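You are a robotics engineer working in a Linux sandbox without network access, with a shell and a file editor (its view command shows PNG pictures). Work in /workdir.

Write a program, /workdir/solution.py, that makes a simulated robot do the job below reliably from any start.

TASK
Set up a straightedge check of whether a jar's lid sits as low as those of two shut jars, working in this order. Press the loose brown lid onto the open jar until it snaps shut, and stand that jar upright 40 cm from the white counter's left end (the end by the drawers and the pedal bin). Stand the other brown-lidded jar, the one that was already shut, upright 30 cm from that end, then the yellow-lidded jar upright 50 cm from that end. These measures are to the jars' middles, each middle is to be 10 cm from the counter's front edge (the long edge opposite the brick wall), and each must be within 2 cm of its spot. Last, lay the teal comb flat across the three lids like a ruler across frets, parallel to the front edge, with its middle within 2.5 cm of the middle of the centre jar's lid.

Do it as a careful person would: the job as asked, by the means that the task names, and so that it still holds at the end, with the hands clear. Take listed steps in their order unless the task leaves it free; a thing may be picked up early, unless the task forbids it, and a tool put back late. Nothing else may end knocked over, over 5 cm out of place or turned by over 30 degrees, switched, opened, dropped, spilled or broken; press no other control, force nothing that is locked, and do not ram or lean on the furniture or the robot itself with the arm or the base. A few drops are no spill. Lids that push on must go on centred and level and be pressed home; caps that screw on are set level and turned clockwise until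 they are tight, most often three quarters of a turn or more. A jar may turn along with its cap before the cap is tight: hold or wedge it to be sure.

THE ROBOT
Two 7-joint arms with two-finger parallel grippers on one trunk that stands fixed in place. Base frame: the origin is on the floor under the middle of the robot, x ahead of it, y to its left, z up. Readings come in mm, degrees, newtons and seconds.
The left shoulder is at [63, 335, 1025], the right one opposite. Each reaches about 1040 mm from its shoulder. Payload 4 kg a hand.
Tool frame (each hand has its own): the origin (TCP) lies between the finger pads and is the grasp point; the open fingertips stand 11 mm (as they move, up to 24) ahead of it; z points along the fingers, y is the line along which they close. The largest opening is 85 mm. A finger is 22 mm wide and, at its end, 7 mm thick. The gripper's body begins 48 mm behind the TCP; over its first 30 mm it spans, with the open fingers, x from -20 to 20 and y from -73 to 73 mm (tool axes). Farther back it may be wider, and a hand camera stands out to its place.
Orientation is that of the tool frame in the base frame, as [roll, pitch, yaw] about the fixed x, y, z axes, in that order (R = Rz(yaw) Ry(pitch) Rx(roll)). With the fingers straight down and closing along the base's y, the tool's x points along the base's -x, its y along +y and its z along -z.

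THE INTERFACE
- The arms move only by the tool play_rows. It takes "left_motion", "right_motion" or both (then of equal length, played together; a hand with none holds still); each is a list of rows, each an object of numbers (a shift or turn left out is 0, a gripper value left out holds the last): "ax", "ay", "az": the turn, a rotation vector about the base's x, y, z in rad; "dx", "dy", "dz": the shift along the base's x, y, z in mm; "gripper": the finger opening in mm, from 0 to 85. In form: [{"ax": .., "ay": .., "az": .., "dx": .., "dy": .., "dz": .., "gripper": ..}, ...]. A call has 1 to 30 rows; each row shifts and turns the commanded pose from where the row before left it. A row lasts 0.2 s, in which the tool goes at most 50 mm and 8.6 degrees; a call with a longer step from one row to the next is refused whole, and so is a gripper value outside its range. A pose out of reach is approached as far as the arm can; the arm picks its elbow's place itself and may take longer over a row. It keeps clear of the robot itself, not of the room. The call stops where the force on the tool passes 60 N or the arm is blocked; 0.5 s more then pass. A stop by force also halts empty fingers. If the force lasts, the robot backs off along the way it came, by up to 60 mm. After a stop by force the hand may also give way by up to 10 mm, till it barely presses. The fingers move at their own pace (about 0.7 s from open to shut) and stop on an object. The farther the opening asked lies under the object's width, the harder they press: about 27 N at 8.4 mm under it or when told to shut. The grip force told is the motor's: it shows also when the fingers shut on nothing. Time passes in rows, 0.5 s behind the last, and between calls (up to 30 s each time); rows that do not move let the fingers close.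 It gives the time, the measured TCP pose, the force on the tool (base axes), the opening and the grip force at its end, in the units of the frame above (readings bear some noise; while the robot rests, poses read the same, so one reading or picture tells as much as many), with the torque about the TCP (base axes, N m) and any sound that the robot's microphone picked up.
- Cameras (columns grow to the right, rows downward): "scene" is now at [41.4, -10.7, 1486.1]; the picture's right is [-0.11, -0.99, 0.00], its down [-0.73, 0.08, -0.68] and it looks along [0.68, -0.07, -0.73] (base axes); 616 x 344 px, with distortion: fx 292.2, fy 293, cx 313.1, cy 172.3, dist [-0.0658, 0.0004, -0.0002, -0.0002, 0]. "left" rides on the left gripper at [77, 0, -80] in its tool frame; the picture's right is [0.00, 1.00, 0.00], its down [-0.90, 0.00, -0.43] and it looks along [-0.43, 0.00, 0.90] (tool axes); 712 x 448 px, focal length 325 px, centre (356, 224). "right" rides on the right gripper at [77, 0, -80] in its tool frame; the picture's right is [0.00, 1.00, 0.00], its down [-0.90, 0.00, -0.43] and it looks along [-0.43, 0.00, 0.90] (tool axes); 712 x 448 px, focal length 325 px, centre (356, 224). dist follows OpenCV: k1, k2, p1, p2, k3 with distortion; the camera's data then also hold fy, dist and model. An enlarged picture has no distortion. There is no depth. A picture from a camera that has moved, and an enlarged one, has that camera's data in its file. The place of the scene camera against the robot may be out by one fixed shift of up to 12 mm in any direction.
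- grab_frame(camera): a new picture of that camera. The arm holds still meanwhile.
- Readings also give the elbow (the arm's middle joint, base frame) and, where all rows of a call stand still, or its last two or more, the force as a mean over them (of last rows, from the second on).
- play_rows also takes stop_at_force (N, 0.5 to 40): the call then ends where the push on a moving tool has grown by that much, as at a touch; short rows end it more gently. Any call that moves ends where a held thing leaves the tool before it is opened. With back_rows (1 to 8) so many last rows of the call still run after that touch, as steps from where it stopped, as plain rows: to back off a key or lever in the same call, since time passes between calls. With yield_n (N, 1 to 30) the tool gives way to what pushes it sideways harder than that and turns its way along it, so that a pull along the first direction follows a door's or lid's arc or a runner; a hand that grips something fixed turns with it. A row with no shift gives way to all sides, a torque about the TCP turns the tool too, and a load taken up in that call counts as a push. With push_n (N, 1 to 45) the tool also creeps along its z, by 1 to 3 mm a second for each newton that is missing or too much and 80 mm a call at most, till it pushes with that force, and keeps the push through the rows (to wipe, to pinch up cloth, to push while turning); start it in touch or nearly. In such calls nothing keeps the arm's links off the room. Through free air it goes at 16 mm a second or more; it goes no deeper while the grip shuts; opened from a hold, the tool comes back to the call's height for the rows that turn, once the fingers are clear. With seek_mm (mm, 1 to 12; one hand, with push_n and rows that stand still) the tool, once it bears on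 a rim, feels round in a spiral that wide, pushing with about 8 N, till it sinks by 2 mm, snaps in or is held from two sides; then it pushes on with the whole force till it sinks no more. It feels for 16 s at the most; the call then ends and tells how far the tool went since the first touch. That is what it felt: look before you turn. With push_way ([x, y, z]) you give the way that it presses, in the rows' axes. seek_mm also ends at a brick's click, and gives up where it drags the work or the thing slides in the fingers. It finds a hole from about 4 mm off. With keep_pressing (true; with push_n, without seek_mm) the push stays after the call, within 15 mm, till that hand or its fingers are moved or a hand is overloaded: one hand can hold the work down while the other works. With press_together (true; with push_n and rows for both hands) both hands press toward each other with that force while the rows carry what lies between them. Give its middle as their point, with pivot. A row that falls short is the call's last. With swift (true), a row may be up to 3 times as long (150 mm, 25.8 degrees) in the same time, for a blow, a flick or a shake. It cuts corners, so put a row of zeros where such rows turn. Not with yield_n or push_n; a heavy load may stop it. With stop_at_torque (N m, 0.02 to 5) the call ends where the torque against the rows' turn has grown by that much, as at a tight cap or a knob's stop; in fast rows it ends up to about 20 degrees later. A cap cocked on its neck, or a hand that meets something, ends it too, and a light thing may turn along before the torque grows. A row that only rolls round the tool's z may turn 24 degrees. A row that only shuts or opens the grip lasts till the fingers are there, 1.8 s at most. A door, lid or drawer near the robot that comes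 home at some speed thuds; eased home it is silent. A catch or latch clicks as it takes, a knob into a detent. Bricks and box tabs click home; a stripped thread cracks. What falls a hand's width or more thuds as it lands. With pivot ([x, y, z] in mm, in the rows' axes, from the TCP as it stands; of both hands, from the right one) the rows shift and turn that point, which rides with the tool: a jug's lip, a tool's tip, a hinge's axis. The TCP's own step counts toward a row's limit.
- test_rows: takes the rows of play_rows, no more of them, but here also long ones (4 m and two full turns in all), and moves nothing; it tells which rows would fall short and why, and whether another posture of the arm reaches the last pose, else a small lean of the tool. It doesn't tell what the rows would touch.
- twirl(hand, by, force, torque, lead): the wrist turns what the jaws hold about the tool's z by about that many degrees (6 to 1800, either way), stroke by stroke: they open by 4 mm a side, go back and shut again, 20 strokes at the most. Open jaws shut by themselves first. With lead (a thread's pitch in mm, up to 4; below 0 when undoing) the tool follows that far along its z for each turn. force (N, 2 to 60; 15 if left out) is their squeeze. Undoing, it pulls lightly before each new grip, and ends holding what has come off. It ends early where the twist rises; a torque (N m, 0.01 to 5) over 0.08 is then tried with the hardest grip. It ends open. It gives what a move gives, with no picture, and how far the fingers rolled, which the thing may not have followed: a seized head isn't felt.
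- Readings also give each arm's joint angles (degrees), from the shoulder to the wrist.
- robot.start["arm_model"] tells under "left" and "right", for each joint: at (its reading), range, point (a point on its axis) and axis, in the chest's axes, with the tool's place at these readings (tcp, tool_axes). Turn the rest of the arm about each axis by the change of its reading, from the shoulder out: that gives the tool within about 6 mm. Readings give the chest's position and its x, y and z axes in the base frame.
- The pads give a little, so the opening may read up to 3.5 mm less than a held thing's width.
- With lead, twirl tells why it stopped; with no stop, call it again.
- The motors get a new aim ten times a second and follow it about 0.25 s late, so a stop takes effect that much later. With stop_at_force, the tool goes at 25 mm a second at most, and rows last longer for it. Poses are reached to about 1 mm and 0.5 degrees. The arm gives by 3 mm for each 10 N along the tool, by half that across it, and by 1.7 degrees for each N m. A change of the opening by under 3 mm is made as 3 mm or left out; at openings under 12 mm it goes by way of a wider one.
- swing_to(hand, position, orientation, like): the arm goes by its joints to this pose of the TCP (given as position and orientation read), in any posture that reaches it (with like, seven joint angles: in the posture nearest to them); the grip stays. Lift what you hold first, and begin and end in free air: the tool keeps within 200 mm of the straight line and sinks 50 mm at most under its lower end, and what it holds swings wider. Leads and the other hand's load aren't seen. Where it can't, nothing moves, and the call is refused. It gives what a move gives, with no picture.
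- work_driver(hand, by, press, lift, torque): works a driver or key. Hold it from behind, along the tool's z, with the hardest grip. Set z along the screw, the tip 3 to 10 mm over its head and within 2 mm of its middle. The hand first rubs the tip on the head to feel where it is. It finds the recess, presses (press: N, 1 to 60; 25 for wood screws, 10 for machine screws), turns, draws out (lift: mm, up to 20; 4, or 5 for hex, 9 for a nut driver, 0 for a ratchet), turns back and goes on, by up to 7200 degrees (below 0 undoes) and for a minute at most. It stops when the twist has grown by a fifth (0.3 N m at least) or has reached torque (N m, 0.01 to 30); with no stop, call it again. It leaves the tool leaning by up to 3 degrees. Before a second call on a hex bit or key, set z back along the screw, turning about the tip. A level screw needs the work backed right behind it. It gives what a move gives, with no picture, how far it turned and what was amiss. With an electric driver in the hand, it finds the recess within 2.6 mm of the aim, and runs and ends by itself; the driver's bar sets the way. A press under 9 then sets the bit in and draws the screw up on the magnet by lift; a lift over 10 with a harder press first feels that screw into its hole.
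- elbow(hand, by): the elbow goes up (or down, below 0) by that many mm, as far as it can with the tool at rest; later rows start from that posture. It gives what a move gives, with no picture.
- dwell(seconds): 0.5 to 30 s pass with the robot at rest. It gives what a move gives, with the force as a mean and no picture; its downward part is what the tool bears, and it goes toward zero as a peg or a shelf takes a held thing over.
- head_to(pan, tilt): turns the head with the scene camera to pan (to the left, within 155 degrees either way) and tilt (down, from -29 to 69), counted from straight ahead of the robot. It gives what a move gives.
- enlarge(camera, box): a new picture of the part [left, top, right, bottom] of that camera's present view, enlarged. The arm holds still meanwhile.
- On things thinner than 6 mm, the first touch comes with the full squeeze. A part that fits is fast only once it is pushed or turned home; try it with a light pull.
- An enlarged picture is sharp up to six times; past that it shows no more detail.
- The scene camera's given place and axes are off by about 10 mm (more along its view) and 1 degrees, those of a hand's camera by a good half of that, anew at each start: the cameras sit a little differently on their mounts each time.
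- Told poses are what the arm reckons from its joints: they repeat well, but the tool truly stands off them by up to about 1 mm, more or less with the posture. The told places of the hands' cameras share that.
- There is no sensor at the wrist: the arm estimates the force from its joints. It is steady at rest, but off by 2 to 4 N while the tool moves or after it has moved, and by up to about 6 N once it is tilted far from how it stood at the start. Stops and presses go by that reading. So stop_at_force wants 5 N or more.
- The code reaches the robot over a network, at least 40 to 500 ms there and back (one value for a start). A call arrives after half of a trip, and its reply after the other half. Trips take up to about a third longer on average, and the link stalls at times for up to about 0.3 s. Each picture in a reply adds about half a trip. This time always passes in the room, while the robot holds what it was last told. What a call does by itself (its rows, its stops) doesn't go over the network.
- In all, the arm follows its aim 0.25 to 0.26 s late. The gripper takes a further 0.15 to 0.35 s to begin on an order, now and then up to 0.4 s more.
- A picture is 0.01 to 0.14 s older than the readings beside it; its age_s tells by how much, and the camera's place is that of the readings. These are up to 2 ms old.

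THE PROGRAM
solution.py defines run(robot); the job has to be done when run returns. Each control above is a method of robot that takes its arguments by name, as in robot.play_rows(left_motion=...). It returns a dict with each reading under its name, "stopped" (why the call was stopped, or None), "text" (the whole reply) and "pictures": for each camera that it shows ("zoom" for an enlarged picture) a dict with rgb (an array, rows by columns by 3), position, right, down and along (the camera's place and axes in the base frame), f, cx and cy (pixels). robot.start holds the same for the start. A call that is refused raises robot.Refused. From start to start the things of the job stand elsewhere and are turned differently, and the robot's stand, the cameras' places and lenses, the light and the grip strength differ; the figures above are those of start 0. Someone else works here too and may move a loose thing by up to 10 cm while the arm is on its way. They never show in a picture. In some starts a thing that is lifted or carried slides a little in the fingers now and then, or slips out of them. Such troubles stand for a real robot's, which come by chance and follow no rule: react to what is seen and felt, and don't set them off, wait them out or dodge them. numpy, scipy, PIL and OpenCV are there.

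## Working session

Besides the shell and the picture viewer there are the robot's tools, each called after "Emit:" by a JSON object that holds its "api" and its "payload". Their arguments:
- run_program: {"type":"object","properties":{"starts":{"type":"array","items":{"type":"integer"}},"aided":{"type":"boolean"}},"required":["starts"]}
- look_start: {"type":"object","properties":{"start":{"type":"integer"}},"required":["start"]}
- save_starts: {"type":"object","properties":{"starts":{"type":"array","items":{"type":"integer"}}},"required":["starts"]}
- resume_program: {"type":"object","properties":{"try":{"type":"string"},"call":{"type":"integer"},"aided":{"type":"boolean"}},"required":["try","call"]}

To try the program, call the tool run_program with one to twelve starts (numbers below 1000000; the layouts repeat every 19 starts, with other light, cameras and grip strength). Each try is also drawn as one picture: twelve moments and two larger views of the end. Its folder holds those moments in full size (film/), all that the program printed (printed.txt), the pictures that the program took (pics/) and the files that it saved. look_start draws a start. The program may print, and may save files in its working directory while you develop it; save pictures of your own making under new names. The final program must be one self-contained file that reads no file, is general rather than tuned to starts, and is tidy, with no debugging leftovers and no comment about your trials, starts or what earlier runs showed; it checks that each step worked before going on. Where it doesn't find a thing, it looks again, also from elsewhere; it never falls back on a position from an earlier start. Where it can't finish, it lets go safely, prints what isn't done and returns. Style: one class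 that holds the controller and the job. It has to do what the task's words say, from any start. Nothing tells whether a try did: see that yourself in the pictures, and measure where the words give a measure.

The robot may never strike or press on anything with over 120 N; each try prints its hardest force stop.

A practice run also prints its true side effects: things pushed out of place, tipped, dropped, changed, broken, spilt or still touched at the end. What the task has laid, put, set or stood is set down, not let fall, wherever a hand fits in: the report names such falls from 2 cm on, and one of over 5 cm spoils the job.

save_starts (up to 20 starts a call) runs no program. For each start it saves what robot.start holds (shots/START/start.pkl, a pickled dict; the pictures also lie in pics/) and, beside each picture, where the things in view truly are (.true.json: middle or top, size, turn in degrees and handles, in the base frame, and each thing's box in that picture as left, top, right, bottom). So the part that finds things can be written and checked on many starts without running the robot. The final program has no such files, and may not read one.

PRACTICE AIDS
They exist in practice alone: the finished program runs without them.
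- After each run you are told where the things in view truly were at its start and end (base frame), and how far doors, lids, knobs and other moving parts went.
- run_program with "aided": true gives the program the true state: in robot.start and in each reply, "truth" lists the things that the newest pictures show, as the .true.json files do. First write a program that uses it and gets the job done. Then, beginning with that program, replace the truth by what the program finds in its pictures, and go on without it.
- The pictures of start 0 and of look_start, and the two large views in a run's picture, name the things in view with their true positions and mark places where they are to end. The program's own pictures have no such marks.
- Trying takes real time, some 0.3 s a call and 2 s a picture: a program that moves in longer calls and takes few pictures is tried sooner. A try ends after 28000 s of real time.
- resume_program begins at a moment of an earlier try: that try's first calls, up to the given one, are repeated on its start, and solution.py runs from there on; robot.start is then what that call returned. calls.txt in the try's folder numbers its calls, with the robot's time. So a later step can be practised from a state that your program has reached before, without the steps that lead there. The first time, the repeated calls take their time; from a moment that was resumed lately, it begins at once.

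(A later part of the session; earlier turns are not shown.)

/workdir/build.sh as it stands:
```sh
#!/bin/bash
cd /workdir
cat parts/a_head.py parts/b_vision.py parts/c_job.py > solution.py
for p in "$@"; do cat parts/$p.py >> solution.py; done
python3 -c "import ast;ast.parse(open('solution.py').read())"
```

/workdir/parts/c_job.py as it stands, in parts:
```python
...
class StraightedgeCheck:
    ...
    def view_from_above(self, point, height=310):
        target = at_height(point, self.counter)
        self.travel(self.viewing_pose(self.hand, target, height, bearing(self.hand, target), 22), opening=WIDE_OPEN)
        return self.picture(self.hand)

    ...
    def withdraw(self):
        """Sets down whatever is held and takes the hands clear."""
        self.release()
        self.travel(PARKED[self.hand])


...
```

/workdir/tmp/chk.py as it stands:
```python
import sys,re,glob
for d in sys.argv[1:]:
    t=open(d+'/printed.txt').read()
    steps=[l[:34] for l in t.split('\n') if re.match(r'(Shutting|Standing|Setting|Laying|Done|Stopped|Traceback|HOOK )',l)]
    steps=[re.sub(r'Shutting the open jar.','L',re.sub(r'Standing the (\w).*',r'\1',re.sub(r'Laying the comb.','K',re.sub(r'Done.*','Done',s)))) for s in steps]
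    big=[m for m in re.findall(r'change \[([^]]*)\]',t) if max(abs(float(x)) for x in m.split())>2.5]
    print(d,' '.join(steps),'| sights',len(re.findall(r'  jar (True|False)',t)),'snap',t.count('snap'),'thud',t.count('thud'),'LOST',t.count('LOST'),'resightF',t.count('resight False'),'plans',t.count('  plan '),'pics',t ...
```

Emit:
{"api": "run_program", "payload": {"starts": [17], "aided": true}}

```text
start 17: the program ran to its end; ended at 26 s after 7 calls; force stops 0; side effects: none; picture: runs/016_start17/film.png
truly, at the start (base frame, mm): body butter jar middle [368.0, 85.0, 925.0], turned -45.0 degrees; counter front strip top [523.0, -56.0, 900.0], turned -45.0 degrees; body butter jar middle [594.0, -226.0, 925.0], turned -45.0 degrees; clay mask jar middle [679.0, -127.0, 925.0], turned -45.0 degrees; comb middle [547.0, 24.0, 902.0], turned -45.0 degrees; lid middle [297.0, 156.0, 905.0], turned -45.0 degrees; kitchen scale tare button middle [455.0, 243.0, 919.0], slid to -0.0 (shut 0.0, open 2.0); kitchen scale middle [477.0, 343.0, 909.0], turned -45.0 degrees; lid middle [594.0, -226.0, 948.0], turned -45.0 degrees; hand mirror middle [601.0, 241.0, 906.0], turned 48.0 degrees; lid middle [679.0, -127.0, 948.0], turned -45.0 degrees; spray bottle trigger middle [603.0, 541.0, 1125.0], turned to -0.0 degrees (shut 0.0, open 20.0); spray bottle middle [633.0, 520.0, 1035.0], turned -35.0 degrees; sponge middle [746.0, 407.0, 916.0]
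truly, at the end (base frame, mm): body butter jar middle [368.0, 85.0, 925.0], turned -45.0 degrees; counter front strip top [523.0, -56.0, 900.0], turned -45.0 degrees; body butter jar middle [594.0, -226.0, 925.0], turned -45.0 degrees; clay mask jar middle [679.0, -127.0, 925.0], turned -45.0 degrees; comb middle [547.0, 24.0, 902.0], turned -45.0 degrees; lid middle [297.0, 156.0, 905.0], turned -45.0 degrees; kitchen scale middle [477.0, 343.0, 909.0], turned -45.0 degrees; spray bottle trigger middle [603.0, 541.0, 1125.0], turned to -0.0 degrees (shut 0.0, open 20.0); kitchen scale tare button middle [455.0, 243.0, 919.0], slid to -0.0 (shut 0.0, open 2.0); spray bottle middle [633.0, 520.0, 1035.0], turned -35.0 degrees; lid middle [594.0, -226.0, 948.0], turned -45.0 degrees
truly, parts that move: kitchen scale tare button slides from 0 (shut) to 2 (open) mm: -0 at the start, -0 to -0 on the way, -0 at the end; spray bottle trigger turns from 0 (shut) to 20 (open) degrees: -0 at the start, -0 to -0 on the way, -0 at the end
   t=4.8 r [280.5, -459.1, 1151.2, 19.8, 0.2, 0.1] Fz=-0.8 w=85.3 g=0.1    
{'right': [-51.8, -7.9, -17.0, 94.0, -2.5, 93.6, 54.7]} [-179.9, -0.2, 19.8]
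   t=9.6 l [280.3, 460.9, 1149.7, -19.9, 0.1, 0.2] Fz=-1.7 w=85.3 g=0.0    
{'right': [-51.8, -7.9, -17.0, 94.0, -2.5, 93.6, 54.7], 'left': [-51.1, -8.0, -16.4, 94.4, -2.2, 93.1, 54.7]} [-179.8, -0.1, -19.9]
   t=14.2 r [336.7, 46.3, 1022.1, -71.9, -25.2, 40.3] Fz=-1.1 w=85.3 g=0.1    
   t=17.1 r [325.1, 57.9, 1011.0, -85.0, -16.5, 36.8] Fz=-1.4 w=85.3 g=0.1    
[-47.9, -42.7, -81.2, 117.3, -53.2, 36.7, -102.0]
   t=23.1 r [327.2, 31.0, 1067.6, 54.2, 22.2, 0.0] Fz=-0.1 w=85.3 g=0.1    
   PIC 0 right ['run', 'run', 'view_from_above']
[-78.3, -9.1, -120.1, 101.2, -14.8, 53.0, 17.3] {'left': array([ 280.,  460., 1150.,  -20.,    0.,    0.]), 'right': array([ 325.51146689,   29.86250814, 1065.7780861 ,   54.26571981,
         22.        ,    0.        ])}
   t=26.3 r [282.1, -458.4, 1150.8, 20.1, 0.1, 0.2] Fz=-1.2 w=85.3 g=0.1    
[-99.2, 37.0, -124.4, 93.1, 31.1, 107.1, -1.1] {'left': array([ 280.,  460., 1150.,  -20.,    0.,    0.]), 'right': array([ 280., -460., 1150.,   20.,    0.,    0.])}
```

```bash
cd /workdir; cut -c1-250 runs/016_start17/printed.txt; cat runs/016_start17/calls.txt | cut -c1-200
```

```text
   t=4.8 r [280.5, -459.1, 1151.2, 19.8, 0.2, 0.1] Fz=-0.8 w=85.3 g=0.1    
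{'right': [-51.8, -7.9, -17.0, 94.0, -2.5, 93.6, 54.7]} [-179.9, -0.2, 19.8]
   t=9.6 l [280.3, 460.9, 1149.7, -19.9, 0.1, 0.2] Fz=-1.7 w=85.3 g=0.0    
{'right': [-51.8, -7.9, -17.0, 94.0, -2.5, 93.6, 54.7], 'left': [-51.1, -8.0, -16.4, 94.4, -2.2, 93.1, 54.7]} [-179.8, -0.1, -19.9]
   t=14.2 r [336.7, 46.3, 1022.1, -71.9, -25.2, 40.3] Fz=-1.1 w=85.3 g=0.1    
   t=17.1 r [325.1, 57.9, 1011.0, -85.0, -16.5, 36.8] Fz=-1.4 w=85.3 g=0.1    
[-47.9, -42.7, -81.2, 117.3, -53.2, 36.7, -102.0]
   t=23.1 r [327.2, 31.0, 1067.6, 54.2, 22.2, 0.0] Fz=-0.1 w=85.3 g=0.1    
   PIC 0 right ['run', 'run', 'view_from_above']
[-78.3, -9.1, -120.1, 101.2, -14.8, 53.0, 17.3] {'left': array([ 280.,  460., 1150.,  -20.,    0.,    0.]), 'right': array([ 325.51146689,   29.86250814, 1065.7780861 ,   54.26571981,
         22.        ,    0.        ])}
   t=26.3 r [282.1, -458.4, 1150.8, 20.1, 0.1, 0.2] Fz=-1.2 w=85.3 g=0.1    
[-99.2, 37.0, -124.4, 93.1, 31.1, 107.1, -1.1] {'left': array([ 280.,  460., 1150.,  -20.,    0.,    0.]), 'right': array([ 280., -460., 1150.,   20.,    0.,    0.])}
1 4.8 s play_rows
2 9.6 s play_rows
3 14.2 s play_rows
4 17.1 s play_rows
5 23.1 s play_rows
6 23.2 s grab_frame
7 26.3 s play_rows
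```

```bash
cd /workdir; grep -n "26[0-9]\.[0-9] s" runs/015_start17/calls.txt; cat > parts/x_stuck.py <<'EOF'

class Stuck(Dev):
    def run(s):
        s.posture={'right': [-51.8, -7.9, -17.0, 94.0, -2.5, 93.6, 54.7], 'left': [-51.1, -8.0, -16.4, 94.4, -2.2, 93.1, 54.7]}
        s.hand='right'
        print(s.reading['right_joint angles'],s.aim)
        s.view_from_above(np.array([340,50,900.]),270)
        print(s.reading['right_joint angles'], s.aim)
        s.withdraw()
        print(s.reading['right_joint angles'], s.aim)
def run(robot):
    Stuck(robot).run()
EOF
./build.sh z_dev x_stuck; python3 - <<'EOF'
import pickle,glob,numpy as np
for d in sorted(glob.glob('runs/01[2345]_*')):
    L=pickle.load(open(d+'/log.pkl','rb'))
    o=[]
    for h in('left','right'):
        E=np.array([s['reading'][h+'_elbow'] for s in L['saved']]); J=np.array([s['reading'][h+'_joint angles'] for s in L['saved']])
        o.append(f"{h} low {E[E[:,2].argmin()].round()} j3 {J[:,2].min():.0f}..{J[:,2].max():.0f} j5 {J[:,4].min():.0f}..{J[:,4].max():.0f}")
    print(d[5:],*o)
EOF
```

```text
137:137 260.4 s play_rows
138:138 261.2 s play_rows
139:139 263.6 s play_rows
140:140 263.7 s grab_frame
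141:141 265.4 s play_rows
142:142 265.5 s grab_frame
143:143 267.1 s play_rows
012_start0 left low [ 311.   87. 1260.] j3 -14..58 j5 -43..52 right low [ 379. -186. 1258.] j3 -72..18 j5 -5..45
012_start1 left low [ 329.  124. 1274.] j3 -36..48 j5 -26..45 right low [ 386. -203. 1259.] j3 -61..5 j5 -4..39
012_start13 left low [ 354.  185. 1289.] j3 -11..57 j5 -30..55 right low [ 376. -186. 1262.] j3 -10..35 j5 -35..7
012_start2 left low [ 342.  173. 1294.] j3 -48..34 j5 -13..37 right low [ 389. -212. 1260.] j3 -68..19 j5 -3..42
012_start3 left low [ 334.  144. 1285.] j3 -11..67 j5 -30..54 right low [ 394. -236. 1262.] j3 -53..1 j5 -3..36
012_start4 left low [ 336.  117. 1261.] j3 -19..54 j5 -40..52 right low [ 380. -175. 1250.] j3 -48..17 j5 -2..32
012_start6 left low [ 357.  147. 1260.] j3 -14..58 j5 -41..51 right low [ 364. -152. 1255.] j3 -16..50 j5 -41..13
012_start7 left low [ 254.   57. 1280.] j3 -8..65 j5 -37..52 right low [ 353. -123. 1244.] j3 30..64 j5 -60..18
013_start10 left low [ 355.  137. 1254.] j3 -27..53 j5 -48..48 right low [ 393. -228. 1260.] j3 -48..7 j5 -2..32
013_start11 left low [   4.  577. 1361.] j3 -11..51 j5 -17..50 right low [ 325.  -75. 1229.] j3 -8..67 j5 -58..19
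013_start14 left low [ 248.  220. 1385.] j3 -23..45 j5 -18..48 right low [ 316. -156. 1310.] j3 -64..30 j5 -9..37
013_start16 left low [ 305.  136. 1306.] j3 -22..84 j5 -21..64 right low [ 389. -285. 1284.] j3 -22..34 j5 -41..9
013_start8 left low [ 309.  101. 1276.] j3 -25..53 j5 -42..49 right low [ 354. -134. 1253.] j3 32..66 j5 -63..14
013_start9 left low [ 303.   87. 1267.] j3 -22..59 j5 -48..50 right low [ 375. -233. 1286.] j3 -17..33 j5 -35..7
014_start11 left low [ 298.   71. 1256.] j3 -13..59 j5 -54..50 right low [ 358. -135. 1249.] j3 25..73 j5 -58..22
014_start12 left low [ 345.  155. 1281.] j3 -39..43 j5 -19..44 right low [ 364. -134. 1239.] j3 -22..40 j5 -38..8
014_start14 left low [ 322.  107. 1268.] j3 -23..51 j5 -32..49 right low [ 364. -166. 1266.] j3 -64..33 j5 -13..37
014_start15 left low [ 393.  344. 1283.] j3 -11..96 j5 -25..68 right low [ 383. -333. 1294.] j3 -32..23 j5 -22..23
014_start17 left low [ 329.  191. 1317.] j3 -99..44 j5 -33..46 right low [ 251.  -79. 1304.] j3 -76..25 j5 -2..38
014_start18 left low [ 261.   63. 1280.] j3 -51..101 j5 -40..56 right low [ 413. -253. 1240.] j3 -39..32 j5 -38..15
015_start11 left low [ 235.   47. 1283.] j3 -12..65 j5 -35..50 right low [ 359. -136. 1249.] j3 26..72 j5 -58..22
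015_start14 left low [ 308.  112. 1286.] j3 -23..51 j5 -32..49 right low [ 369. -167. 1260.] j3 -64..34 j5 -13..37
015_start15 left low [ 342.  155. 1284.] j3 -11..54 j5 -28..53 right low [ 152.   28. 1226.] j3 -31..22 j5 -22..65
015_start17 left low [ 329.  192. 1317.] j3 -99..50 j5 -33..48 right low [ 248.  -78. 1305.] j3 -175..28 j5 -176..38
015_start3 left low [ 330.  136. 1282.] j3 -11..64 j5 -30..54 right low [ 396. -370. 1275.] j3 -53..2 j5 -3..37
015_start5 left low [ 326.  160. 1303.] j3 -34..116 j5 -13..62 right low [ 350. -168. 1283.] j3 -28..35 j5 -38..10
```

Emit:
{"api": "resume_program", "payload": {"try": "015_start17", "call": 138, "aided": true}}

```text
start 17: the program ran to its end; ended at 281 s after 7 calls; force stops 0; side effects: none; picture: runs/017_start17/film.png
truly, at the start (base frame, mm): body butter jar middle [368.0, 85.0, 925.0], turned -45.0 degrees; counter front strip top [523.0, -56.0, 900.0], turned -45.0 degrees; body butter jar middle [594.0, -226.0, 925.0], turned -45.0 degrees; clay mask jar middle [679.0, -127.0, 925.0], turned -45.0 degrees; comb middle [547.0, 24.0, 902.0], turned -45.0 degrees; lid middle [297.0, 156.0, 905.0], turned -45.0 degrees; kitchen scale tare button middle [455.0, 243.0, 919.0], slid to -0.0 (shut 0.0, open 2.0); kitchen scale middle [477.0, 343.0, 909.0], turned -45.0 degrees; lid middle [594.0, -226.0, 948.0], turned -45.0 degrees; hand mirror middle [601.0, 241.0, 906.0], turned 48.0 degrees; lid middle [679.0, -127.0, 948.0], turned -45.0 degrees; spray bottle trigger middle [603.0, 541.0, 1125.0], turned to -0.0 degrees (shut 0.0, open 20.0); spray bottle middle [633.0, 520.0, 1035.0], turned -35.0 degrees; sponge middle [746.0, 407.0, 916.0]
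truly, at the end (base frame, mm): body butter jar middle [368.0, 86.0, 925.0], turned -45.0 degrees; counter front strip top [523.0, -56.0, 900.0], turned -45.0 degrees; body butter jar middle [594.0, -226.0, 925.0], turned -45.0 degrees; clay mask jar middle [679.0, -127.0, 925.0], turned -45.0 degrees; comb middle [547.0, 24.0, 902.0], turned -45.0 degrees; lid middle [295.0, 50.0, 905.0], turned -91.0 degrees; kitchen scale middle [477.0, 343.0, 909.0], turned -45.0 degrees; spray bottle trigger middle [603.0, 541.0, 1125.0], turned to -0.0 degrees (shut 0.0, open 20.0); kitchen scale tare button middle [455.0, 243.0, 919.0], slid to -0.0 (shut 0.0, open 2.0); spray bottle middle [633.0, 520.0, 1035.0], turned -35.0 degrees; lid middle [594.0, -226.0, 948.0], turned -45.0 degrees
truly, parts that move: kitchen scale tare button slides from 0 (shut) to 2 (open) mm: -0 at the start, -0 to -0 on the way, -0 at the end; spray bottle trigger turns from 0 (shut) to 20 (open) degrees: -0 at the start, -0 to -0 on the way, -0 at the end; outlet switch turns from -12 (shut) to 12 (open) degrees: -12 at the start, -12 to -12 on the way, -12 at the end
[-84.2, -11.1, -149.9, 119.3, -133.1, -27.4, -16.0] {'left': array([ 2.8060e+02,  4.6110e+02,  1.1504e+03, -2.0100e+01, -0.0000e+00,
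       -1.0000e-01]), 'right': array([ 323.9,   57.8, 1002.7,  -84.8,  -16.7,   36.8])}
   t=262.0 r [324.6, 58.1, 1005.3, -84.9, -16.7, 36.9] Fz=-0.3 w=85.3 g=0.2    
   t=264.4 r [324.1, 52.6, 1019.0, -54.2, -7.4, 29.2] Fz=-0.8 w=85.3 g=0.0    ['right hand out of reach, approached as far as the arm can: row 7 (row 7: joint 3, 5 at its end (1 is at the shoulder); short by 4.0 mm and 6.0 degrees)']
   t=265.5 r [322.6, 52.3, 1063.2, -54.2, -7.2, 29.3] Fz=0.2 w=85.3 g=0.1    ['right hand out of reach, approached as far as the arm can: row 2 (row 2: joint 3, 5 at its end (1 is at the shoulder); short by 43.0 mm and 0.0 degrees)']
   t=277.9 r [325.7, 29.9, 1065.5, 54.3, 21.7, -0.1] Fz=-0.1 w=85.3 g=0.1    
   PIC 0 right ['run', 'run', 'view_from_above']
[-64.2, -19.6, -94.2, 101.0, -31.6, 59.5, 32.5] {'left': array([ 2.8060e+02,  4.6110e+02,  1.1504e+03, -2.0100e+01, -0.0000e+00,
       -1.0000e-01]), 'right': array([ 325.51146689,   29.86250814, 1065.7780861 ,   54.26571981,
         22.        ,    0.        ])}
   t=281.4 r [280.0, -460.6, 1150.2, 19.8, -0.0, 0.2] Fz=0.7 w=85.3 g=0.1    
[-47.3, -7.7, -13.3, 94.2, -1.8, 93.5, 53.9] {'left': array([ 2.8060e+02,  4.6110e+02,  1.1504e+03, -2.0100e+01, -0.0000e+00,
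       -1.0000e-01]), 'right': array([ 280., -460., 1150.,   20.,    0.,    0.])}
```

```bash
cd /workdir; ./build.sh z_dev
```

```text
(no output)
```

Emit:
{"api": "run_program", "payload": {"starts": [24,27,28,29,30,31,33,34,35,36,37,19], "aided": true}}

```text
start 24: the program ran to its end; ended at 257 s after 141 calls; force stops 0; side effects: none; picture: runs/018_start24/film.png
truly, at the start (base frame, mm): body butter jar middle [403.0, 120.0, 925.0], turned -45.0 degrees; counter front strip top [559.0, -21.0, 900.0], turned -45.0 degrees; body butter jar middle [629.0, -191.0, 925.0], turned -45.0 degrees; clay mask jar middle [714.0, -92.0, 925.0], turned -45.0 degrees; comb middle [616.0, 52.0, 902.0], turned -45.0 degrees; lid middle [332.0, 191.0, 905.0], turned -45.0 degrees; lid middle [629.0, -191.0, 948.0], turned -45.0 degrees; kitchen scale tare button middle [491.0, 279.0, 919.0], slid to -0.0 (shut 0.0, open 2.0); lid middle [714.0, -92.0, 948.0], turned -45.0 degrees; kitchen scale middle [513.0, 378.0, 909.0], turned -45.0 degrees
truly, at the end (base frame, mm): body butter jar middle [531.0, -37.0, 925.0], turned -45.0 degrees; body butter jar middle [460.0, 33.0, 925.0], turned -45.0 degrees; clay mask jar middle [604.0, -108.0, 925.0], turned -45.0 degrees; comb middle [532.0, -37.0, 955.0], turned -45.0 degrees; lid middle [531.0, -37.0, 948.0], turned -45.0 degrees; kitchen scale middle [513.0, 378.0, 909.0], turned -45.0 degrees; kitchen scale tare button middle [491.0, 279.0, 919.0], slid to -0.0 (shut 0.0, open 2.0); spray bottle trigger middle [638.0, 576.0, 1125.0], turned to -0.0 degrees (shut 0.0, open 20.0); spray bottle middle [668.0, 555.0, 1035.0], turned -35.0 degrees
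truly, parts that move: kitchen scale tare button slides from 0 (shut) to 2 (open) mm: -0 at the start, -0 to -0 on the way, -0 at the end; spray bottle trigger turns from 0 (shut) to 20 (open) degrees: -0 at the start, -0 to -0 on the way, -0 at the end; outlet switch turns from -12 (shut) to 12 (open) degrees: -12 at the start, -12 to -12 on the way, -12 at the end; second drawer slides from 0 (shut) to 485 (open) mm: 0 at the start, 0 to 0 on the way, 0 at the end

start 27: the program ran to its end; ended at 231 s after 141 calls; force stops 0; side effects: none; picture: runs/018_start27/film.png
truly, at the start (base frame, mm): body butter jar middle [474.0, 50.0, 925.0], turned -45.0 degrees; counter front strip top [629.0, -92.0, 900.0], turned -45.0 degrees; body butter jar middle [700.0, -261.0, 925.0], turned -45.0 degrees; clay mask jar middle [785.0, -162.0, 925.0], turned -45.0 degrees; comb middle [666.0, 12.0, 902.0], turned -45.0 degrees; lid middle [403.0, 120.0, 905.0], turned -45.0 degrees; kitchen scale tare button middle [561.0, 208.0, 919.0], slid to -0.0 (shut 0.0, open 2.0); kitchen scale middle [583.0, 308.0, 909.0], turned -45.0 degrees
truly, at the end (base frame, mm): body butter jar middle [601.0, -108.0, 925.0], turned -44.0 degrees; body butter jar middle [530.0, -37.0, 925.0], turned -45.0 degrees; clay mask jar middle [672.0, -178.0, 925.0], turned -45.0 degrees; comb middle [601.0, -107.0, 955.0], turned -45.0 degrees; lid middle [601.0, -108.0, 948.0], turned -45.0 degrees; kitchen scale middle [583.0, 308.0, 909.0], turned -45.0 degrees; spray bottle trigger middle [709.0, 506.0, 1125.0], turned to -0.0 degrees (shut 0.0, open 20.0)
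truly, parts that move: kitchen scale tare button slides from 0 (shut) to 2 (open) mm: -0 at the start, -0 to -0 on the way, -0 at the end; spray bottle trigger turns from 0 (shut) to 20 (open) degrees: -0 at the start, -0 to -0 on the way, -0 at the end; outlet switch turns from -12 (shut) to 12 (open) degrees: -12 at the start, -12 to -12 on the way, -12 at the end; top drawer slides from 0 (shut) to 485 (open) mm: -0 at the start, -0 to -0 on the way, -0 at the end; second drawer slides from 0 (shut) to 485 (open) mm: 0 at the start, 0 to 0 on the way, 0 at the end

start 28: the program ran to its end; ended at 216 s after 150 calls; force stops 0; side effects: none; picture: runs/018_start28/film.png
truly, at the start (base frame, mm): body butter jar middle [474.0, 50.0, 925.0], turned -45.0 degrees; counter front strip top [629.0, -92.0, 900.0], turned -45.0 degrees; body butter jar middle [700.0, -261.0, 925.0], turned -45.0 degrees; clay mask jar middle [785.0, -162.0, 925.0], turned -45.0 degrees; comb middle [663.0, 13.0, 902.0], turned -45.0 degrees; lid middle [403.0, 120.0, 905.0], turned -45.0 degrees; kitchen scale tare button middle [561.0, 208.0, 919.0], slid to -0.0 (shut 0.0, open 2.0); lid middle [700.0, -261.0, 948.0], turned -45.0 degrees; kitchen scale middle [583.0, 308.0, 909.0], turned -45.0 degrees; lid middle [785.0, -162.0, 948.0], turned -45.0 degrees
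truly, at the end (base frame, mm): body butter jar middle [603.0, -105.0, 925.0], turned -44.0 degrees; body butter jar middle [532.0, -35.0, 925.0], turned -45.0 degrees; clay mask jar middle [672.0, -177.0, 925.0], turned -45.0 degrees; comb middle [603.0, -106.0, 955.0], turned -45.0 degrees; lid middle [603.0, -105.0, 948.0], turned -44.0 degrees; kitchen scale middle [583.0, 308.0, 909.0], turned -45.0 degrees; spray bottle trigger middle [709.0, 506.0, 1125.0], turned to -0.0 degrees (shut 0.0, open 20.0)
truly, parts that move: kitchen scale tare button slides from 0 (shut) to 2 (open) mm: -0 at the start, -0 to -0 on the way, -0 at the end; spray bottle trigger turns from 0 (shut) to 20 (open) degrees: -0 at the start, -0 to -0 on the way, -0 at the end; outlet switch turns from -12 (shut) to 12 (open) degrees: -12 at the start, -12 to -12 on the way, -12 at the end; second drawer slides from 0 (shut) to 485 (open) mm: 0 at the start, 0 to 0 on the way, 0 at the end

start 29: the program ran to its end; ended at 197 s after 141 calls; force stops 0; side effects: none; picture: runs/018_start29/film.png
truly, at the start (base frame, mm): body butter jar middle [465.0, 46.0, 925.0], turned -40.0 degrees; counter front strip top [629.0, -92.0, 900.0], turned -45.0 degrees; body butter jar middle [700.0, -261.0, 925.0], turned -45.0 degrees; clay mask jar middle [785.0, -162.0, 925.0], turned -45.0 degrees; comb middle [672.0, -7.0, 902.0], turned -45.0 degrees; lid middle [403.0, 120.0, 905.0], turned -45.0 degrees; kitchen scale tare button middle [561.0, 208.0, 919.0], slid to -0.0 (shut 0.0, open 2.0); kitchen scale middle [583.0, 308.0, 909.0], turned -45.0 degrees; hand mirror middle [707.0, 206.0, 906.0], turned 48.0 degrees; lid middle [700.0, -261.0, 948.0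], turned -45.0 degrees
truly, at the end (base frame, mm): body butter jar middle [602.0, -105.0, 925.0], turned -41.0 degrees; body butter jar middle [530.0, -37.0, 925.0], turned -45.0 degrees; clay mask jar middle [672.0, -176.0, 925.0], turned -45.0 degrees; comb middle [603.0, -105.0, 955.0], turned -45.0 degrees; lid middle [602.0, -105.0, 948.0], turned -41.0 degrees; kitchen scale middle [583.0, 308.0, 909.0], turned -45.0 degrees; spray bottle trigger middle [709.0, 506.0, 1125.0], turned to -0.0 degrees (shut 0.0, open 20.0)
truly, parts that move: kitchen scale tare button slides from 0 (shut) to 2 (open) mm: -0 at the start, -0 to -0 on the way, -0 at the end; spray bottle trigger turns from 0 (shut) to 20 (open) degrees: -0 at the start, -0 to -0 on the way, -0 at the end; outlet switch turns from -12 (shut) to 12 (open) degrees: -12 at the start, -12 to -12 on the way, -12 at the end; second drawer slides from 0 (shut) to 485 (open) mm: 0 at the start, 0 to 0 on the way, 0 at the end

start 30: the program ran to its end; ended at 249 s after 185 calls; force stops 0; side effects: none; picture: runs/018_start30/film.png
truly, at the start (base frame, mm): body butter jar middle [422.0, 54.0, 925.0], turned -97.0 degrees; counter front strip top [559.0, -92.0, 900.0], turned -45.0 degrees; body butter jar middle [629.0, -262.0, 925.0], turned -45.0 degrees; clay mask jar middle [714.0, -163.0, 925.0], turned -45.0 degrees; comb middle [620.0, -12.0, 902.0], turned -45.0 degrees; lid middle [332.0, 120.0, 905.0], turned -45.0 degrees; kitchen scale tare button middle [491.0, 208.0, 919.0], slid to -0.0 (shut 0.0, open 2.0); kitchen scale middle [513.0, 308.0, 909.0], turned -45.0 degrees; lid middle [629.0, -262.0, 948.0], turned -45.0 degrees; hand mirror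 middle [637.0, 205.0, 906.0], turned 48.0 degrees; lid middle [714.0, -163.0, 948.0], turned -45.0 degrees; spray bottle trigger middle [638.0, 505.0, 1125.0], turned to -0.0 degrees (shut 0.0, open 20.0); spray bottle middle [668.0, 484.0, 1035.0], turned -35.0 degrees
truly, at the end (base frame, mm): body butter jar middle [531.0, -107.0, 925.0], turned -96.0 degrees; body butter jar middle [460.0, -38.0, 925.0], turned -39.0 degrees; clay mask jar middle [603.0, -178.0, 925.0], turned -45.0 degrees; comb middle [531.0, -106.0, 955.0], turned -45.0 degrees; lid middle [531.0, -107.0, 948.0], turned -69.0 degrees; spray bottle trigger middle [638.0, 505.0, 1125.0], turned to -0.0 degrees (shut 0.0, open 20.0); kitchen scale middle [513.0, 308.0, 909.0], turned -45.0 degrees; kitchen scale tare button middle [491.0, 208.0, 919.0], slid to -0.0 (shut 0.0, open 2.0); spray bottle middle [668.0, 484.0, 1035.0], turned -35.0 degrees
truly, parts that move: kitchen scale tare button slides from 0 (shut) to 2 (open) mm: -0 at the start, -0 to -0 on the way, -0 at the end; spray bottle trigger turns from 0 (shut) to 20 (open) degrees: -0 at the start, -0 to -0 on the way, -0 at the end; outlet switch turns from -12 (shut) to 12 (open) degrees: -12 at the start, -12 to -12 on the way, -12 at the end

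start 31: the program ran to its end; ended at 227 s after 155 calls; force stops 0; side effects: none; picture: runs/018_start31/film.png
truly, at the start (base frame, mm): body butter jar middle [438.0, 85.0, 925.0], turned -45.0 degrees; counter front strip top [594.0, -56.0, 900.0], turned -45.0 degrees; body butter jar middle [665.0, -226.0, 925.0], turned -45.0 degrees; clay mask jar middle [750.0, -127.0, 925.0], turned -45.0 degrees; comb middle [651.0, 24.0, 902.0], turned -45.0 degrees; lid middle [368.0, 156.0, 905.0], turned -45.0 degrees; kitchen scale tare button middle [526.0, 243.0, 919.0], slid to -0.0 (shut 0.0, open 2.0); kitchen scale middle [548.0, 343.0, 909.0], turned -45.0 degrees; lid middle [665.0, -226.0, 948.0], turned -45.0 degrees; hand mirror middle [672.0, 241.0, 906.0], turned 48.0 degrees; lid middle [750.0, -127.0, 948.0], turned -45.0 degrees
truly, at the end (base frame, mm): body butter jar middle [567.0, -72.0, 925.0], turned -44.0 degrees; body butter jar middle [494.0, -1.0, 925.0], turned -49.0 degrees; clay mask jar middle [636.0, -142.0, 925.0], turned -45.0 degrees; comb middle [568.0, -72.0, 955.0], turned -45.0 degrees; lid middle [567.0, -72.0, 948.0], turned -44.0 degrees; kitchen scale middle [548.0, 343.0, 909.0], turned -45.0 degrees; kitchen scale tare button middle [526.0, 243.0, 919.0], slid to -0.0 (shut 0.0, open 2.0); spray bottle trigger middle [673.0, 541.0, 1125.0], turned to -0.0 degrees (shut 0.0, open 20.0)
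truly, parts that move: kitchen scale tare button slides from 0 (shut) to 2 (open) mm: -0 at the start, -0 to -0 on the way, -0 at the end; spray bottle trigger turns from 0 (shut) to 20 (open) degrees: -0 at the start, -0 to -0 on the way, -0 at the end; outlet switch turns from -12 (shut) to 12 (open) degrees: -12 at the start, -12 to -12 on the way, -12 at the end; second drawer slides from 0 (shut) to 485 (open) mm: 0 at the start, 0 to 0 on the way, 0 at the end

start 33: the program ran to its end; ended at 231 s after 154 calls; force stops 0; side effects: none; picture: runs/018_start33/film.png
truly, at the start (base frame, mm): body butter jar middle [438.0, 85.0, 925.0], turned -45.0 degrees; counter front strip top [594.0, -56.0, 900.0], turned -45.0 degrees; body butter jar middle [665.0, -226.0, 925.0], turned -45.0 degrees; clay mask jar middle [750.0, -127.0, 925.0], turned -45.0 degrees; comb middle [643.0, 9.0, 902.0], turned -45.0 degrees; lid middle [368.0, 156.0, 905.0], turned -45.0 degrees; kitchen scale tare button middle [526.0, 243.0, 919.0], slid to -0.0 (shut 0.0, open 2.0); lid middle [665.0, -226.0, 948.0], turned -45.0 degrees; kitchen scale middle [548.0, 343.0, 909.0], turned -45.0 degrees; hand mirror middle [672.0, 241.0, 906.0], turned 48.0 degrees; lid middle [750.0, -127.0, 948.0], turned -45.0 degrees
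truly, at the end (base frame, mm): body butter jar middle [568.0, -72.0, 925.0], turned -44.0 degrees; body butter jar middle [493.0, -1.0, 925.0], turned -45.0 degrees; clay mask jar middle [635.0, -142.0, 925.0], turned -45.0 degrees; comb middle [567.0, -73.0, 955.0], turned -45.0 degrees; lid middle [568.0, -72.0, 948.0], turned -44.0 degrees; kitchen scale middle [548.0, 343.0, 909.0], turned -45.0 degrees; kitchen scale tare button middle [526.0, 243.0, 919.0], slid to -0.0 (shut 0.0, open 2.0); spray bottle trigger middle [673.0, 541.0, 1125.0], turned to -0.0 degrees (shut 0.0, open 20.0)
truly, parts that move: kitchen scale tare button slides from 0 (shut) to 2 (open) mm: -0 at the start, -0 to -0 on the way, -0 at the end; spray bottle trigger turns from 0 (shut) to 20 (open) degrees: -0 at the start, -0 to -0 on the way, -0 at the end; outlet switch turns from -12 (shut) to 12 (open) degrees: -12 at the start, -12 to -12 on the way, -12 at the end; second drawer slides from 0 (shut) to 485 (open) mm: 0 at the start, 0 to 0 on the way, 0 at the end

start 34: the program ran to its end; ended at 225 s after 141 calls; force stops 0; side effects: none; picture: runs/018_start34/film.png
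truly, at the start (base frame, mm): body butter jar middle [474.0, 49.0, 925.0], turned -45.0 degrees; counter front strip top [629.0, -92.0, 900.0], turned -45.0 degrees; body butter jar middle [700.0, -262.0, 925.0], turned -45.0 degrees; clay mask jar middle [785.0, -163.0, 925.0], turned -45.0 degrees; comb middle [680.0, -9.0, 902.0], turned -45.0 degrees; lid middle [403.0, 120.0, 905.0], turned -45.0 degrees; kitchen scale tare button middle [561.0, 208.0, 919.0], slid to -0.0 (shut 0.0, open 2.0); kitchen scale middle [583.0, 308.0, 909.0], turned -45.0 degrees; lid middle [700.0, -262.0, 948.0], turned -45.0 degrees; hand mirror middle [707.0, 205.0, 906.0], turned 48.0 degrees; lid middle [785.0, -163.0, 948.0], turned -45.0 degrees
truly, at the end (base frame, mm): body butter jar middle [602.0, -106.0, 925.0], turned -45.0 degrees; body butter jar middle [529.0, -39.0, 925.0], turned -45.0 degrees; clay mask jar middle [672.0, -180.0, 925.0], turned -45.0 degrees; comb middle [601.0, -104.0, 955.0], turned -45.0 degrees; lid middle [602.0, -106.0, 948.0], turned -45.0 degrees; kitchen scale middle [583.0, 308.0, 909.0], turned -45.0 degrees; spray bottle trigger middle [709.0, 505.0, 1125.0], turned to -0.0 degrees (shut 0.0, open 20.0); kitchen scale tare button middle [561.0, 208.0, 919.0], slid to -0.0 (shut 0.0, open 2.0)
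truly, parts that move: kitchen scale tare button slides from 0 (shut) to 2 (open) mm: -0 at the start, -0 to -0 on the way, -0 at the end; spray bottle trigger turns from 0 (shut) to 20 (open) degrees: -0 at the start, -0 to -0 on the way, -0 at the end; outlet switch turns from -12 (shut) to 12 (open) degrees: -12 at the start, -12 to -12 on the way, -12 at the end; top drawer slides from 0 (shut) to 485 (open) mm: -0 at the start, -0 to -0 on the way, -0 at the end; second drawer slides from 0 (shut) to 485 (open) mm: 0 at the start, 0 to 0 on the way, 0 at the end

start 35: the program ran to its end; ended at 246 s after 153 calls; force stops 0; side effects: none; picture: runs/018_start35/film.png
truly, at the start (base frame, mm): body butter jar middle [424.0, 116.0, 925.0], turned 54.0 degrees; counter front strip top [559.0, -21.0, 900.0], turned -45.0 degrees; body butter jar middle [629.0, -191.0, 925.0], turned -45.0 degrees; clay mask jar middle [714.0, -92.0, 925.0], turned -45.0 degrees; comb middle [601.0, 50.0, 902.0], turned -45.0 degrees; lid middle [332.0, 191.0, 905.0], turned -45.0 degrees; lid middle [629.0, -191.0, 948.0], turned -45.0 degrees; kitchen scale tare button middle [491.0, 279.0, 919.0], slid to -0.0 (shut 0.0, open 2.0); lid middle [714.0, -92.0, 948.0], turned -45.0 degrees; kitchen scale middle [513.0, 379.0, 909.0], turned -45.0 degrees
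truly, at the end (base frame, mm): body butter jar middle [530.0, -36.0, 925.0], turned 54.0 degrees; body butter jar middle [460.0, 34.0, 925.0], turned -45.0 degrees; clay mask jar middle [601.0, -109.0, 925.0], turned -45.0 degrees; comb middle [531.0, -36.0, 955.0], turned -45.0 degrees; lid middle [530.0, -36.0, 948.0], turned -45.0 degrees; kitchen scale middle [513.0, 379.0, 909.0], turned -45.0 degrees; kitchen scale tare button middle [491.0, 279.0, 919.0], slid to -0.0 (shut 0.0, open 2.0); spray bottle trigger middle [638.0, 576.0, 1125.0], turned to -0.0 degrees (shut 0.0, open 20.0); spray bottle middle [668.0, 555.0, 1035.0], turned -35.0 degrees
truly, parts that move: kitchen scale tare button slides from 0 (shut) to 2 (open) mm: -0 at the start, -0 to -0 on the way, -0 at the end; spray bottle trigger turns from 0 (shut) to 20 (open) degrees: -0 at the start, -0 to -0 on the way, -0 at the end; outlet switch turns from -12 (shut) to 12 (open) degrees: -12 at the start, -12 to -12 on the way, -12 at the end; second drawer slides from 0 (shut) to 485 (open) mm: 0 at the start, 0 to 0 on the way, 0 at the end

start 36: the program ran to its end; ended at 196 s after 145 calls; force stops 0; side effects: none; picture: runs/018_start36/film.png
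truly, at the start (base frame, mm): body butter jar middle [368.0, 85.0, 925.0], turned -45.0 degrees; counter front strip top [523.0, -57.0, 900.0], turned -45.0 degrees; body butter jar middle [594.0, -226.0, 925.0], turned -45.0 degrees; clay mask jar middle [679.0, -127.0, 925.0], turned -45.0 degrees; comb middle [547.0, 24.0, 902.0], turned -45.0 degrees; lid middle [297.0, 156.0, 905.0], turned -45.0 degrees; lid middle [594.0, -226.0, 948.0], turned -45.0 degrees; kitchen scale tare button middle [455.0, 243.0, 919.0], slid to -0.0 (shut 0.0, open 2.0); lid middle [679.0, -127.0, 948.0], turned -45.0 degrees; kitchen scale middle [477.0, 343.0, 909.0], turned -45.0 degrees; hand mirror middle [601.0, 241.0, 906.0], turned 48.0 degrees
truly, at the end (base frame, mm): body butter jar middle [493.0, -72.0, 925.0], turned -45.0 degrees; body butter jar middle [422.0, -1.0, 925.0], turned -45.0 degrees; clay mask jar middle [562.0, -142.0, 925.0], turned -45.0 degrees; comb middle [492.0, -74.0, 955.0], turned -45.0 degrees; lid middle [493.0, -72.0, 948.0], turned -45.0 degrees; kitchen scale middle [477.0, 343.0, 909.0], turned -45.0 degrees; spray bottle trigger middle [603.0, 541.0, 1125.0], turned to -0.0 degrees (shut 0.0, open 20.0); kitchen scale tare button middle [455.0, 243.0, 919.0], slid to -0.0 (shut 0.0, open 2.0); spray bottle middle [633.0, 520.0, 1035.0], turned -35.0 degrees
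truly, parts that move: kitchen scale tare button slides from 0 (shut) to 2 (open) mm: -0 at the start, -0 to -0 on the way, -0 at the end; spray bottle trigger turns from 0 (shut) to 20 (open) degrees: -0 at the start, -0 to -0 on the way, -0 at the end; outlet switch turns from -12 (shut) to 12 (open) degrees: -12 at the start, -12 to -12 on the way, -12 at the end

start 37: the program ran to its end; ended at 241 s after 143 calls; force stops 0; side effects: none; picture: runs/018_start37/film.png
truly, at the start (base frame, mm): body butter jar middle [368.0, 85.0, 925.0], turned -45.0 degrees; counter front strip top [523.0, -56.0, 900.0], turned -45.0 degrees; body butter jar middle [594.0, -226.0, 925.0], turned -45.0 degrees; clay mask jar middle [679.0, -127.0, 925.0], turned -45.0 degrees; comb middle [563.0, 17.0, 902.0], turned -45.0 degrees; lid middle [297.0, 156.0, 905.0], turned -45.0 degrees; lid middle [594.0, -226.0, 948.0], turned -45.0 degrees; lid middle [679.0, -127.0, 948.0], turned -45.0 degrees; kitchen scale tare button middle [455.0, 243.0, 919.0], slid to -0.0 (shut 0.0, open 2.0); kitchen scale middle [477.0, 343.0, 909.0], turned -45.0 degrees; hand mirror middle [601.0, 241.0, 906.0], turned 48.0 degrees
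truly, at the end (base frame, mm): body butter jar middle [494.0, -71.0, 925.0], turned -48.0 degrees; body butter jar middle [424.0, -2.0, 925.0], turned -45.0 degrees; clay mask jar middle [565.0, -142.0, 925.0], turned -45.0 degrees; comb middle [495.0, -71.0, 955.0], turned -45.0 degrees; lid middle [494.0, -71.0, 948.0], turned -15.0 degrees; kitchen scale middle [477.0, 343.0, 909.0], turned -45.0 degrees; spray bottle trigger middle [603.0, 541.0, 1125.0], turned to -0.0 degrees (shut 0.0, open 20.0); kitchen scale tare button middle [455.0, 243.0, 919.0], slid to -0.0 (shut 0.0, open 2.0); spray bottle middle [633.0, 520.0, 1035.0], turned -35.0 degrees
truly, parts that move: kitchen scale tare button slides from 0 (shut) to 2 (open) mm: -0 at the start, -0 to -0 on the way, -0 at the end; spray bottle trigger turns from 0 (shut) to 20 (open) degrees: -0 at the start, -0 to -0 on the way, -0 at the end; outlet switch turns from -12 (shut) to 12 (open) degrees: -12 at the start, -12 to -12 on the way, -12 at the end

start 19: the program ran to its end; ended at 200 s after 141 calls; force stops 0; side effects: none; picture: runs/018_start19/film.png
truly, at the start (base frame, mm): body butter jar middle [446.0, 95.0, 925.0], turned 80.0 degrees; counter front strip top [594.0, -57.0, 900.0], turned -45.0 degrees; body butter jar middle [665.0, -226.0, 925.0], turned -45.0 degrees; clay mask jar middle [750.0, -127.0, 925.0], turned -45.0 degrees; comb middle [636.0, 28.0, 902.0], turned -45.0 degrees; lid middle [368.0, 156.0, 905.0], turned -45.0 degrees; kitchen scale tare button middle [526.0, 243.0, 919.0], slid to -0.0 (shut 0.0, open 2.0); kitchen scale middle [548.0, 343.0, 909.0], turned -45.0 degrees; hand mirror middle [672.0, 241.0, 906.0],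 turned 48.0 degrees; lid middle [665.0, -226.0, 948.0], turned -45.0 degrees; spray bottle trigger middle [674.0, 541.0, 1125.0], turned to -0.0 degrees (shut 0.0, open 20.0)
truly, at the end (base frame, mm): body butter jar middle [566.0, -74.0, 925.0], turned 80.0 degrees; body butter jar middle [494.0, -1.0, 925.0], turned -45.0 degrees; clay mask jar middle [635.0, -143.0, 925.0], turned -45.0 degrees; comb middle [569.0, -74.0, 955.0], turned -45.0 degrees; lid middle [566.0, -74.0, 948.0], turned -43.0 degrees; kitchen scale middle [548.0, 343.0, 909.0], turned -45.0 degrees; kitchen scale tare button middle [526.0, 243.0, 919.0], slid to -0.0 (shut 0.0, open 2.0); spray bottle trigger middle [674.0, 541.0, 1125.0], turned to -0.0 degrees (shut 0.0, open 20.0)
truly, parts that move: kitchen scale tare button slides from 0 (shut) to 2 (open) mm: -0 at the start, -0 to -0 on the way, -0 at the end; spray bottle trigger turns from 0 (shut) to 20 (open) degrees: -0 at the start, -0 to -0 on the way, -0 at the end; outlet switch turns from -12 (shut) to 12 (open) degrees: -12 at the start, -12 to -12 on the way, -12 at the end; second drawer slides from 0 (shut) to 485 (open) mm: 0 at the start, 0 to 0 on the way, 0 at the end
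```

```bash
cd /workdir; python3 tmp/chk.py runs/018_*
```

```text
runs/018_start19 L c b y K Done | sights 1 snap 1 thud 0 LOST 0 resightF 0 plans 5 pics 42 reach 0 None 0 slides []
runs/018_start24 L c b y K Done | sights 1 snap 1 thud 0 LOST 0 resightF 0 plans 5 pics 42 reach 0 None 0 slides []
runs/018_start27 L c b y K Done | sights 1 snap 1 thud 0 LOST 0 resightF 0 plans 5 pics 42 reach 0 None 0 slides []
runs/018_start28 L c b y K Done | sights 1 snap 1 thud 0 LOST 0 resightF 1 plans 6 pics 45 reach 0 None 0 slides []
runs/018_start29 L c b y K Done | sights 1 snap 1 thud 0 LOST 0 resightF 0 plans 5 pics 42 reach 0 None 0 slides []
runs/018_start30 L L c b b b y K Done | sights 2 snap 1 thud 0 LOST 1 resightF 0 plans 8 pics 55 reach 0 None 0 slides []
runs/018_start31 L c b b y K Done | sights 1 snap 1 thud 0 LOST 0 resightF 0 plans 6 pics 46 reach 0 None 0 slides []
runs/018_start33 L c b y K K Done | sights 1 snap 1 thud 0 LOST 0 resightF 0 plans 6 pics 46 reach 0 None 0 slides []
runs/018_start34 L c b y K Done | sights 1 snap 1 thud 0 LOST 0 resightF 0 plans 5 pics 42 reach 0 None 0 slides []
runs/018_start35 L c b y K Done | sights 1 snap 1 thud 0 LOST 0 resightF 0 plans 5 pics 48 reach 0 None 0 slides []
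runs/018_start36 L c b y K Done | sights 1 snap 1 thud 0 LOST 0 resightF 0 plans 5 pics 44 reach 0 None 0 slides []
runs/018_start37 L c b y K Done | sights 1 snap 1 thud 0 LOST 0 resightF 0 plans 6 pics 43 reach 0 None 0 slides []
```

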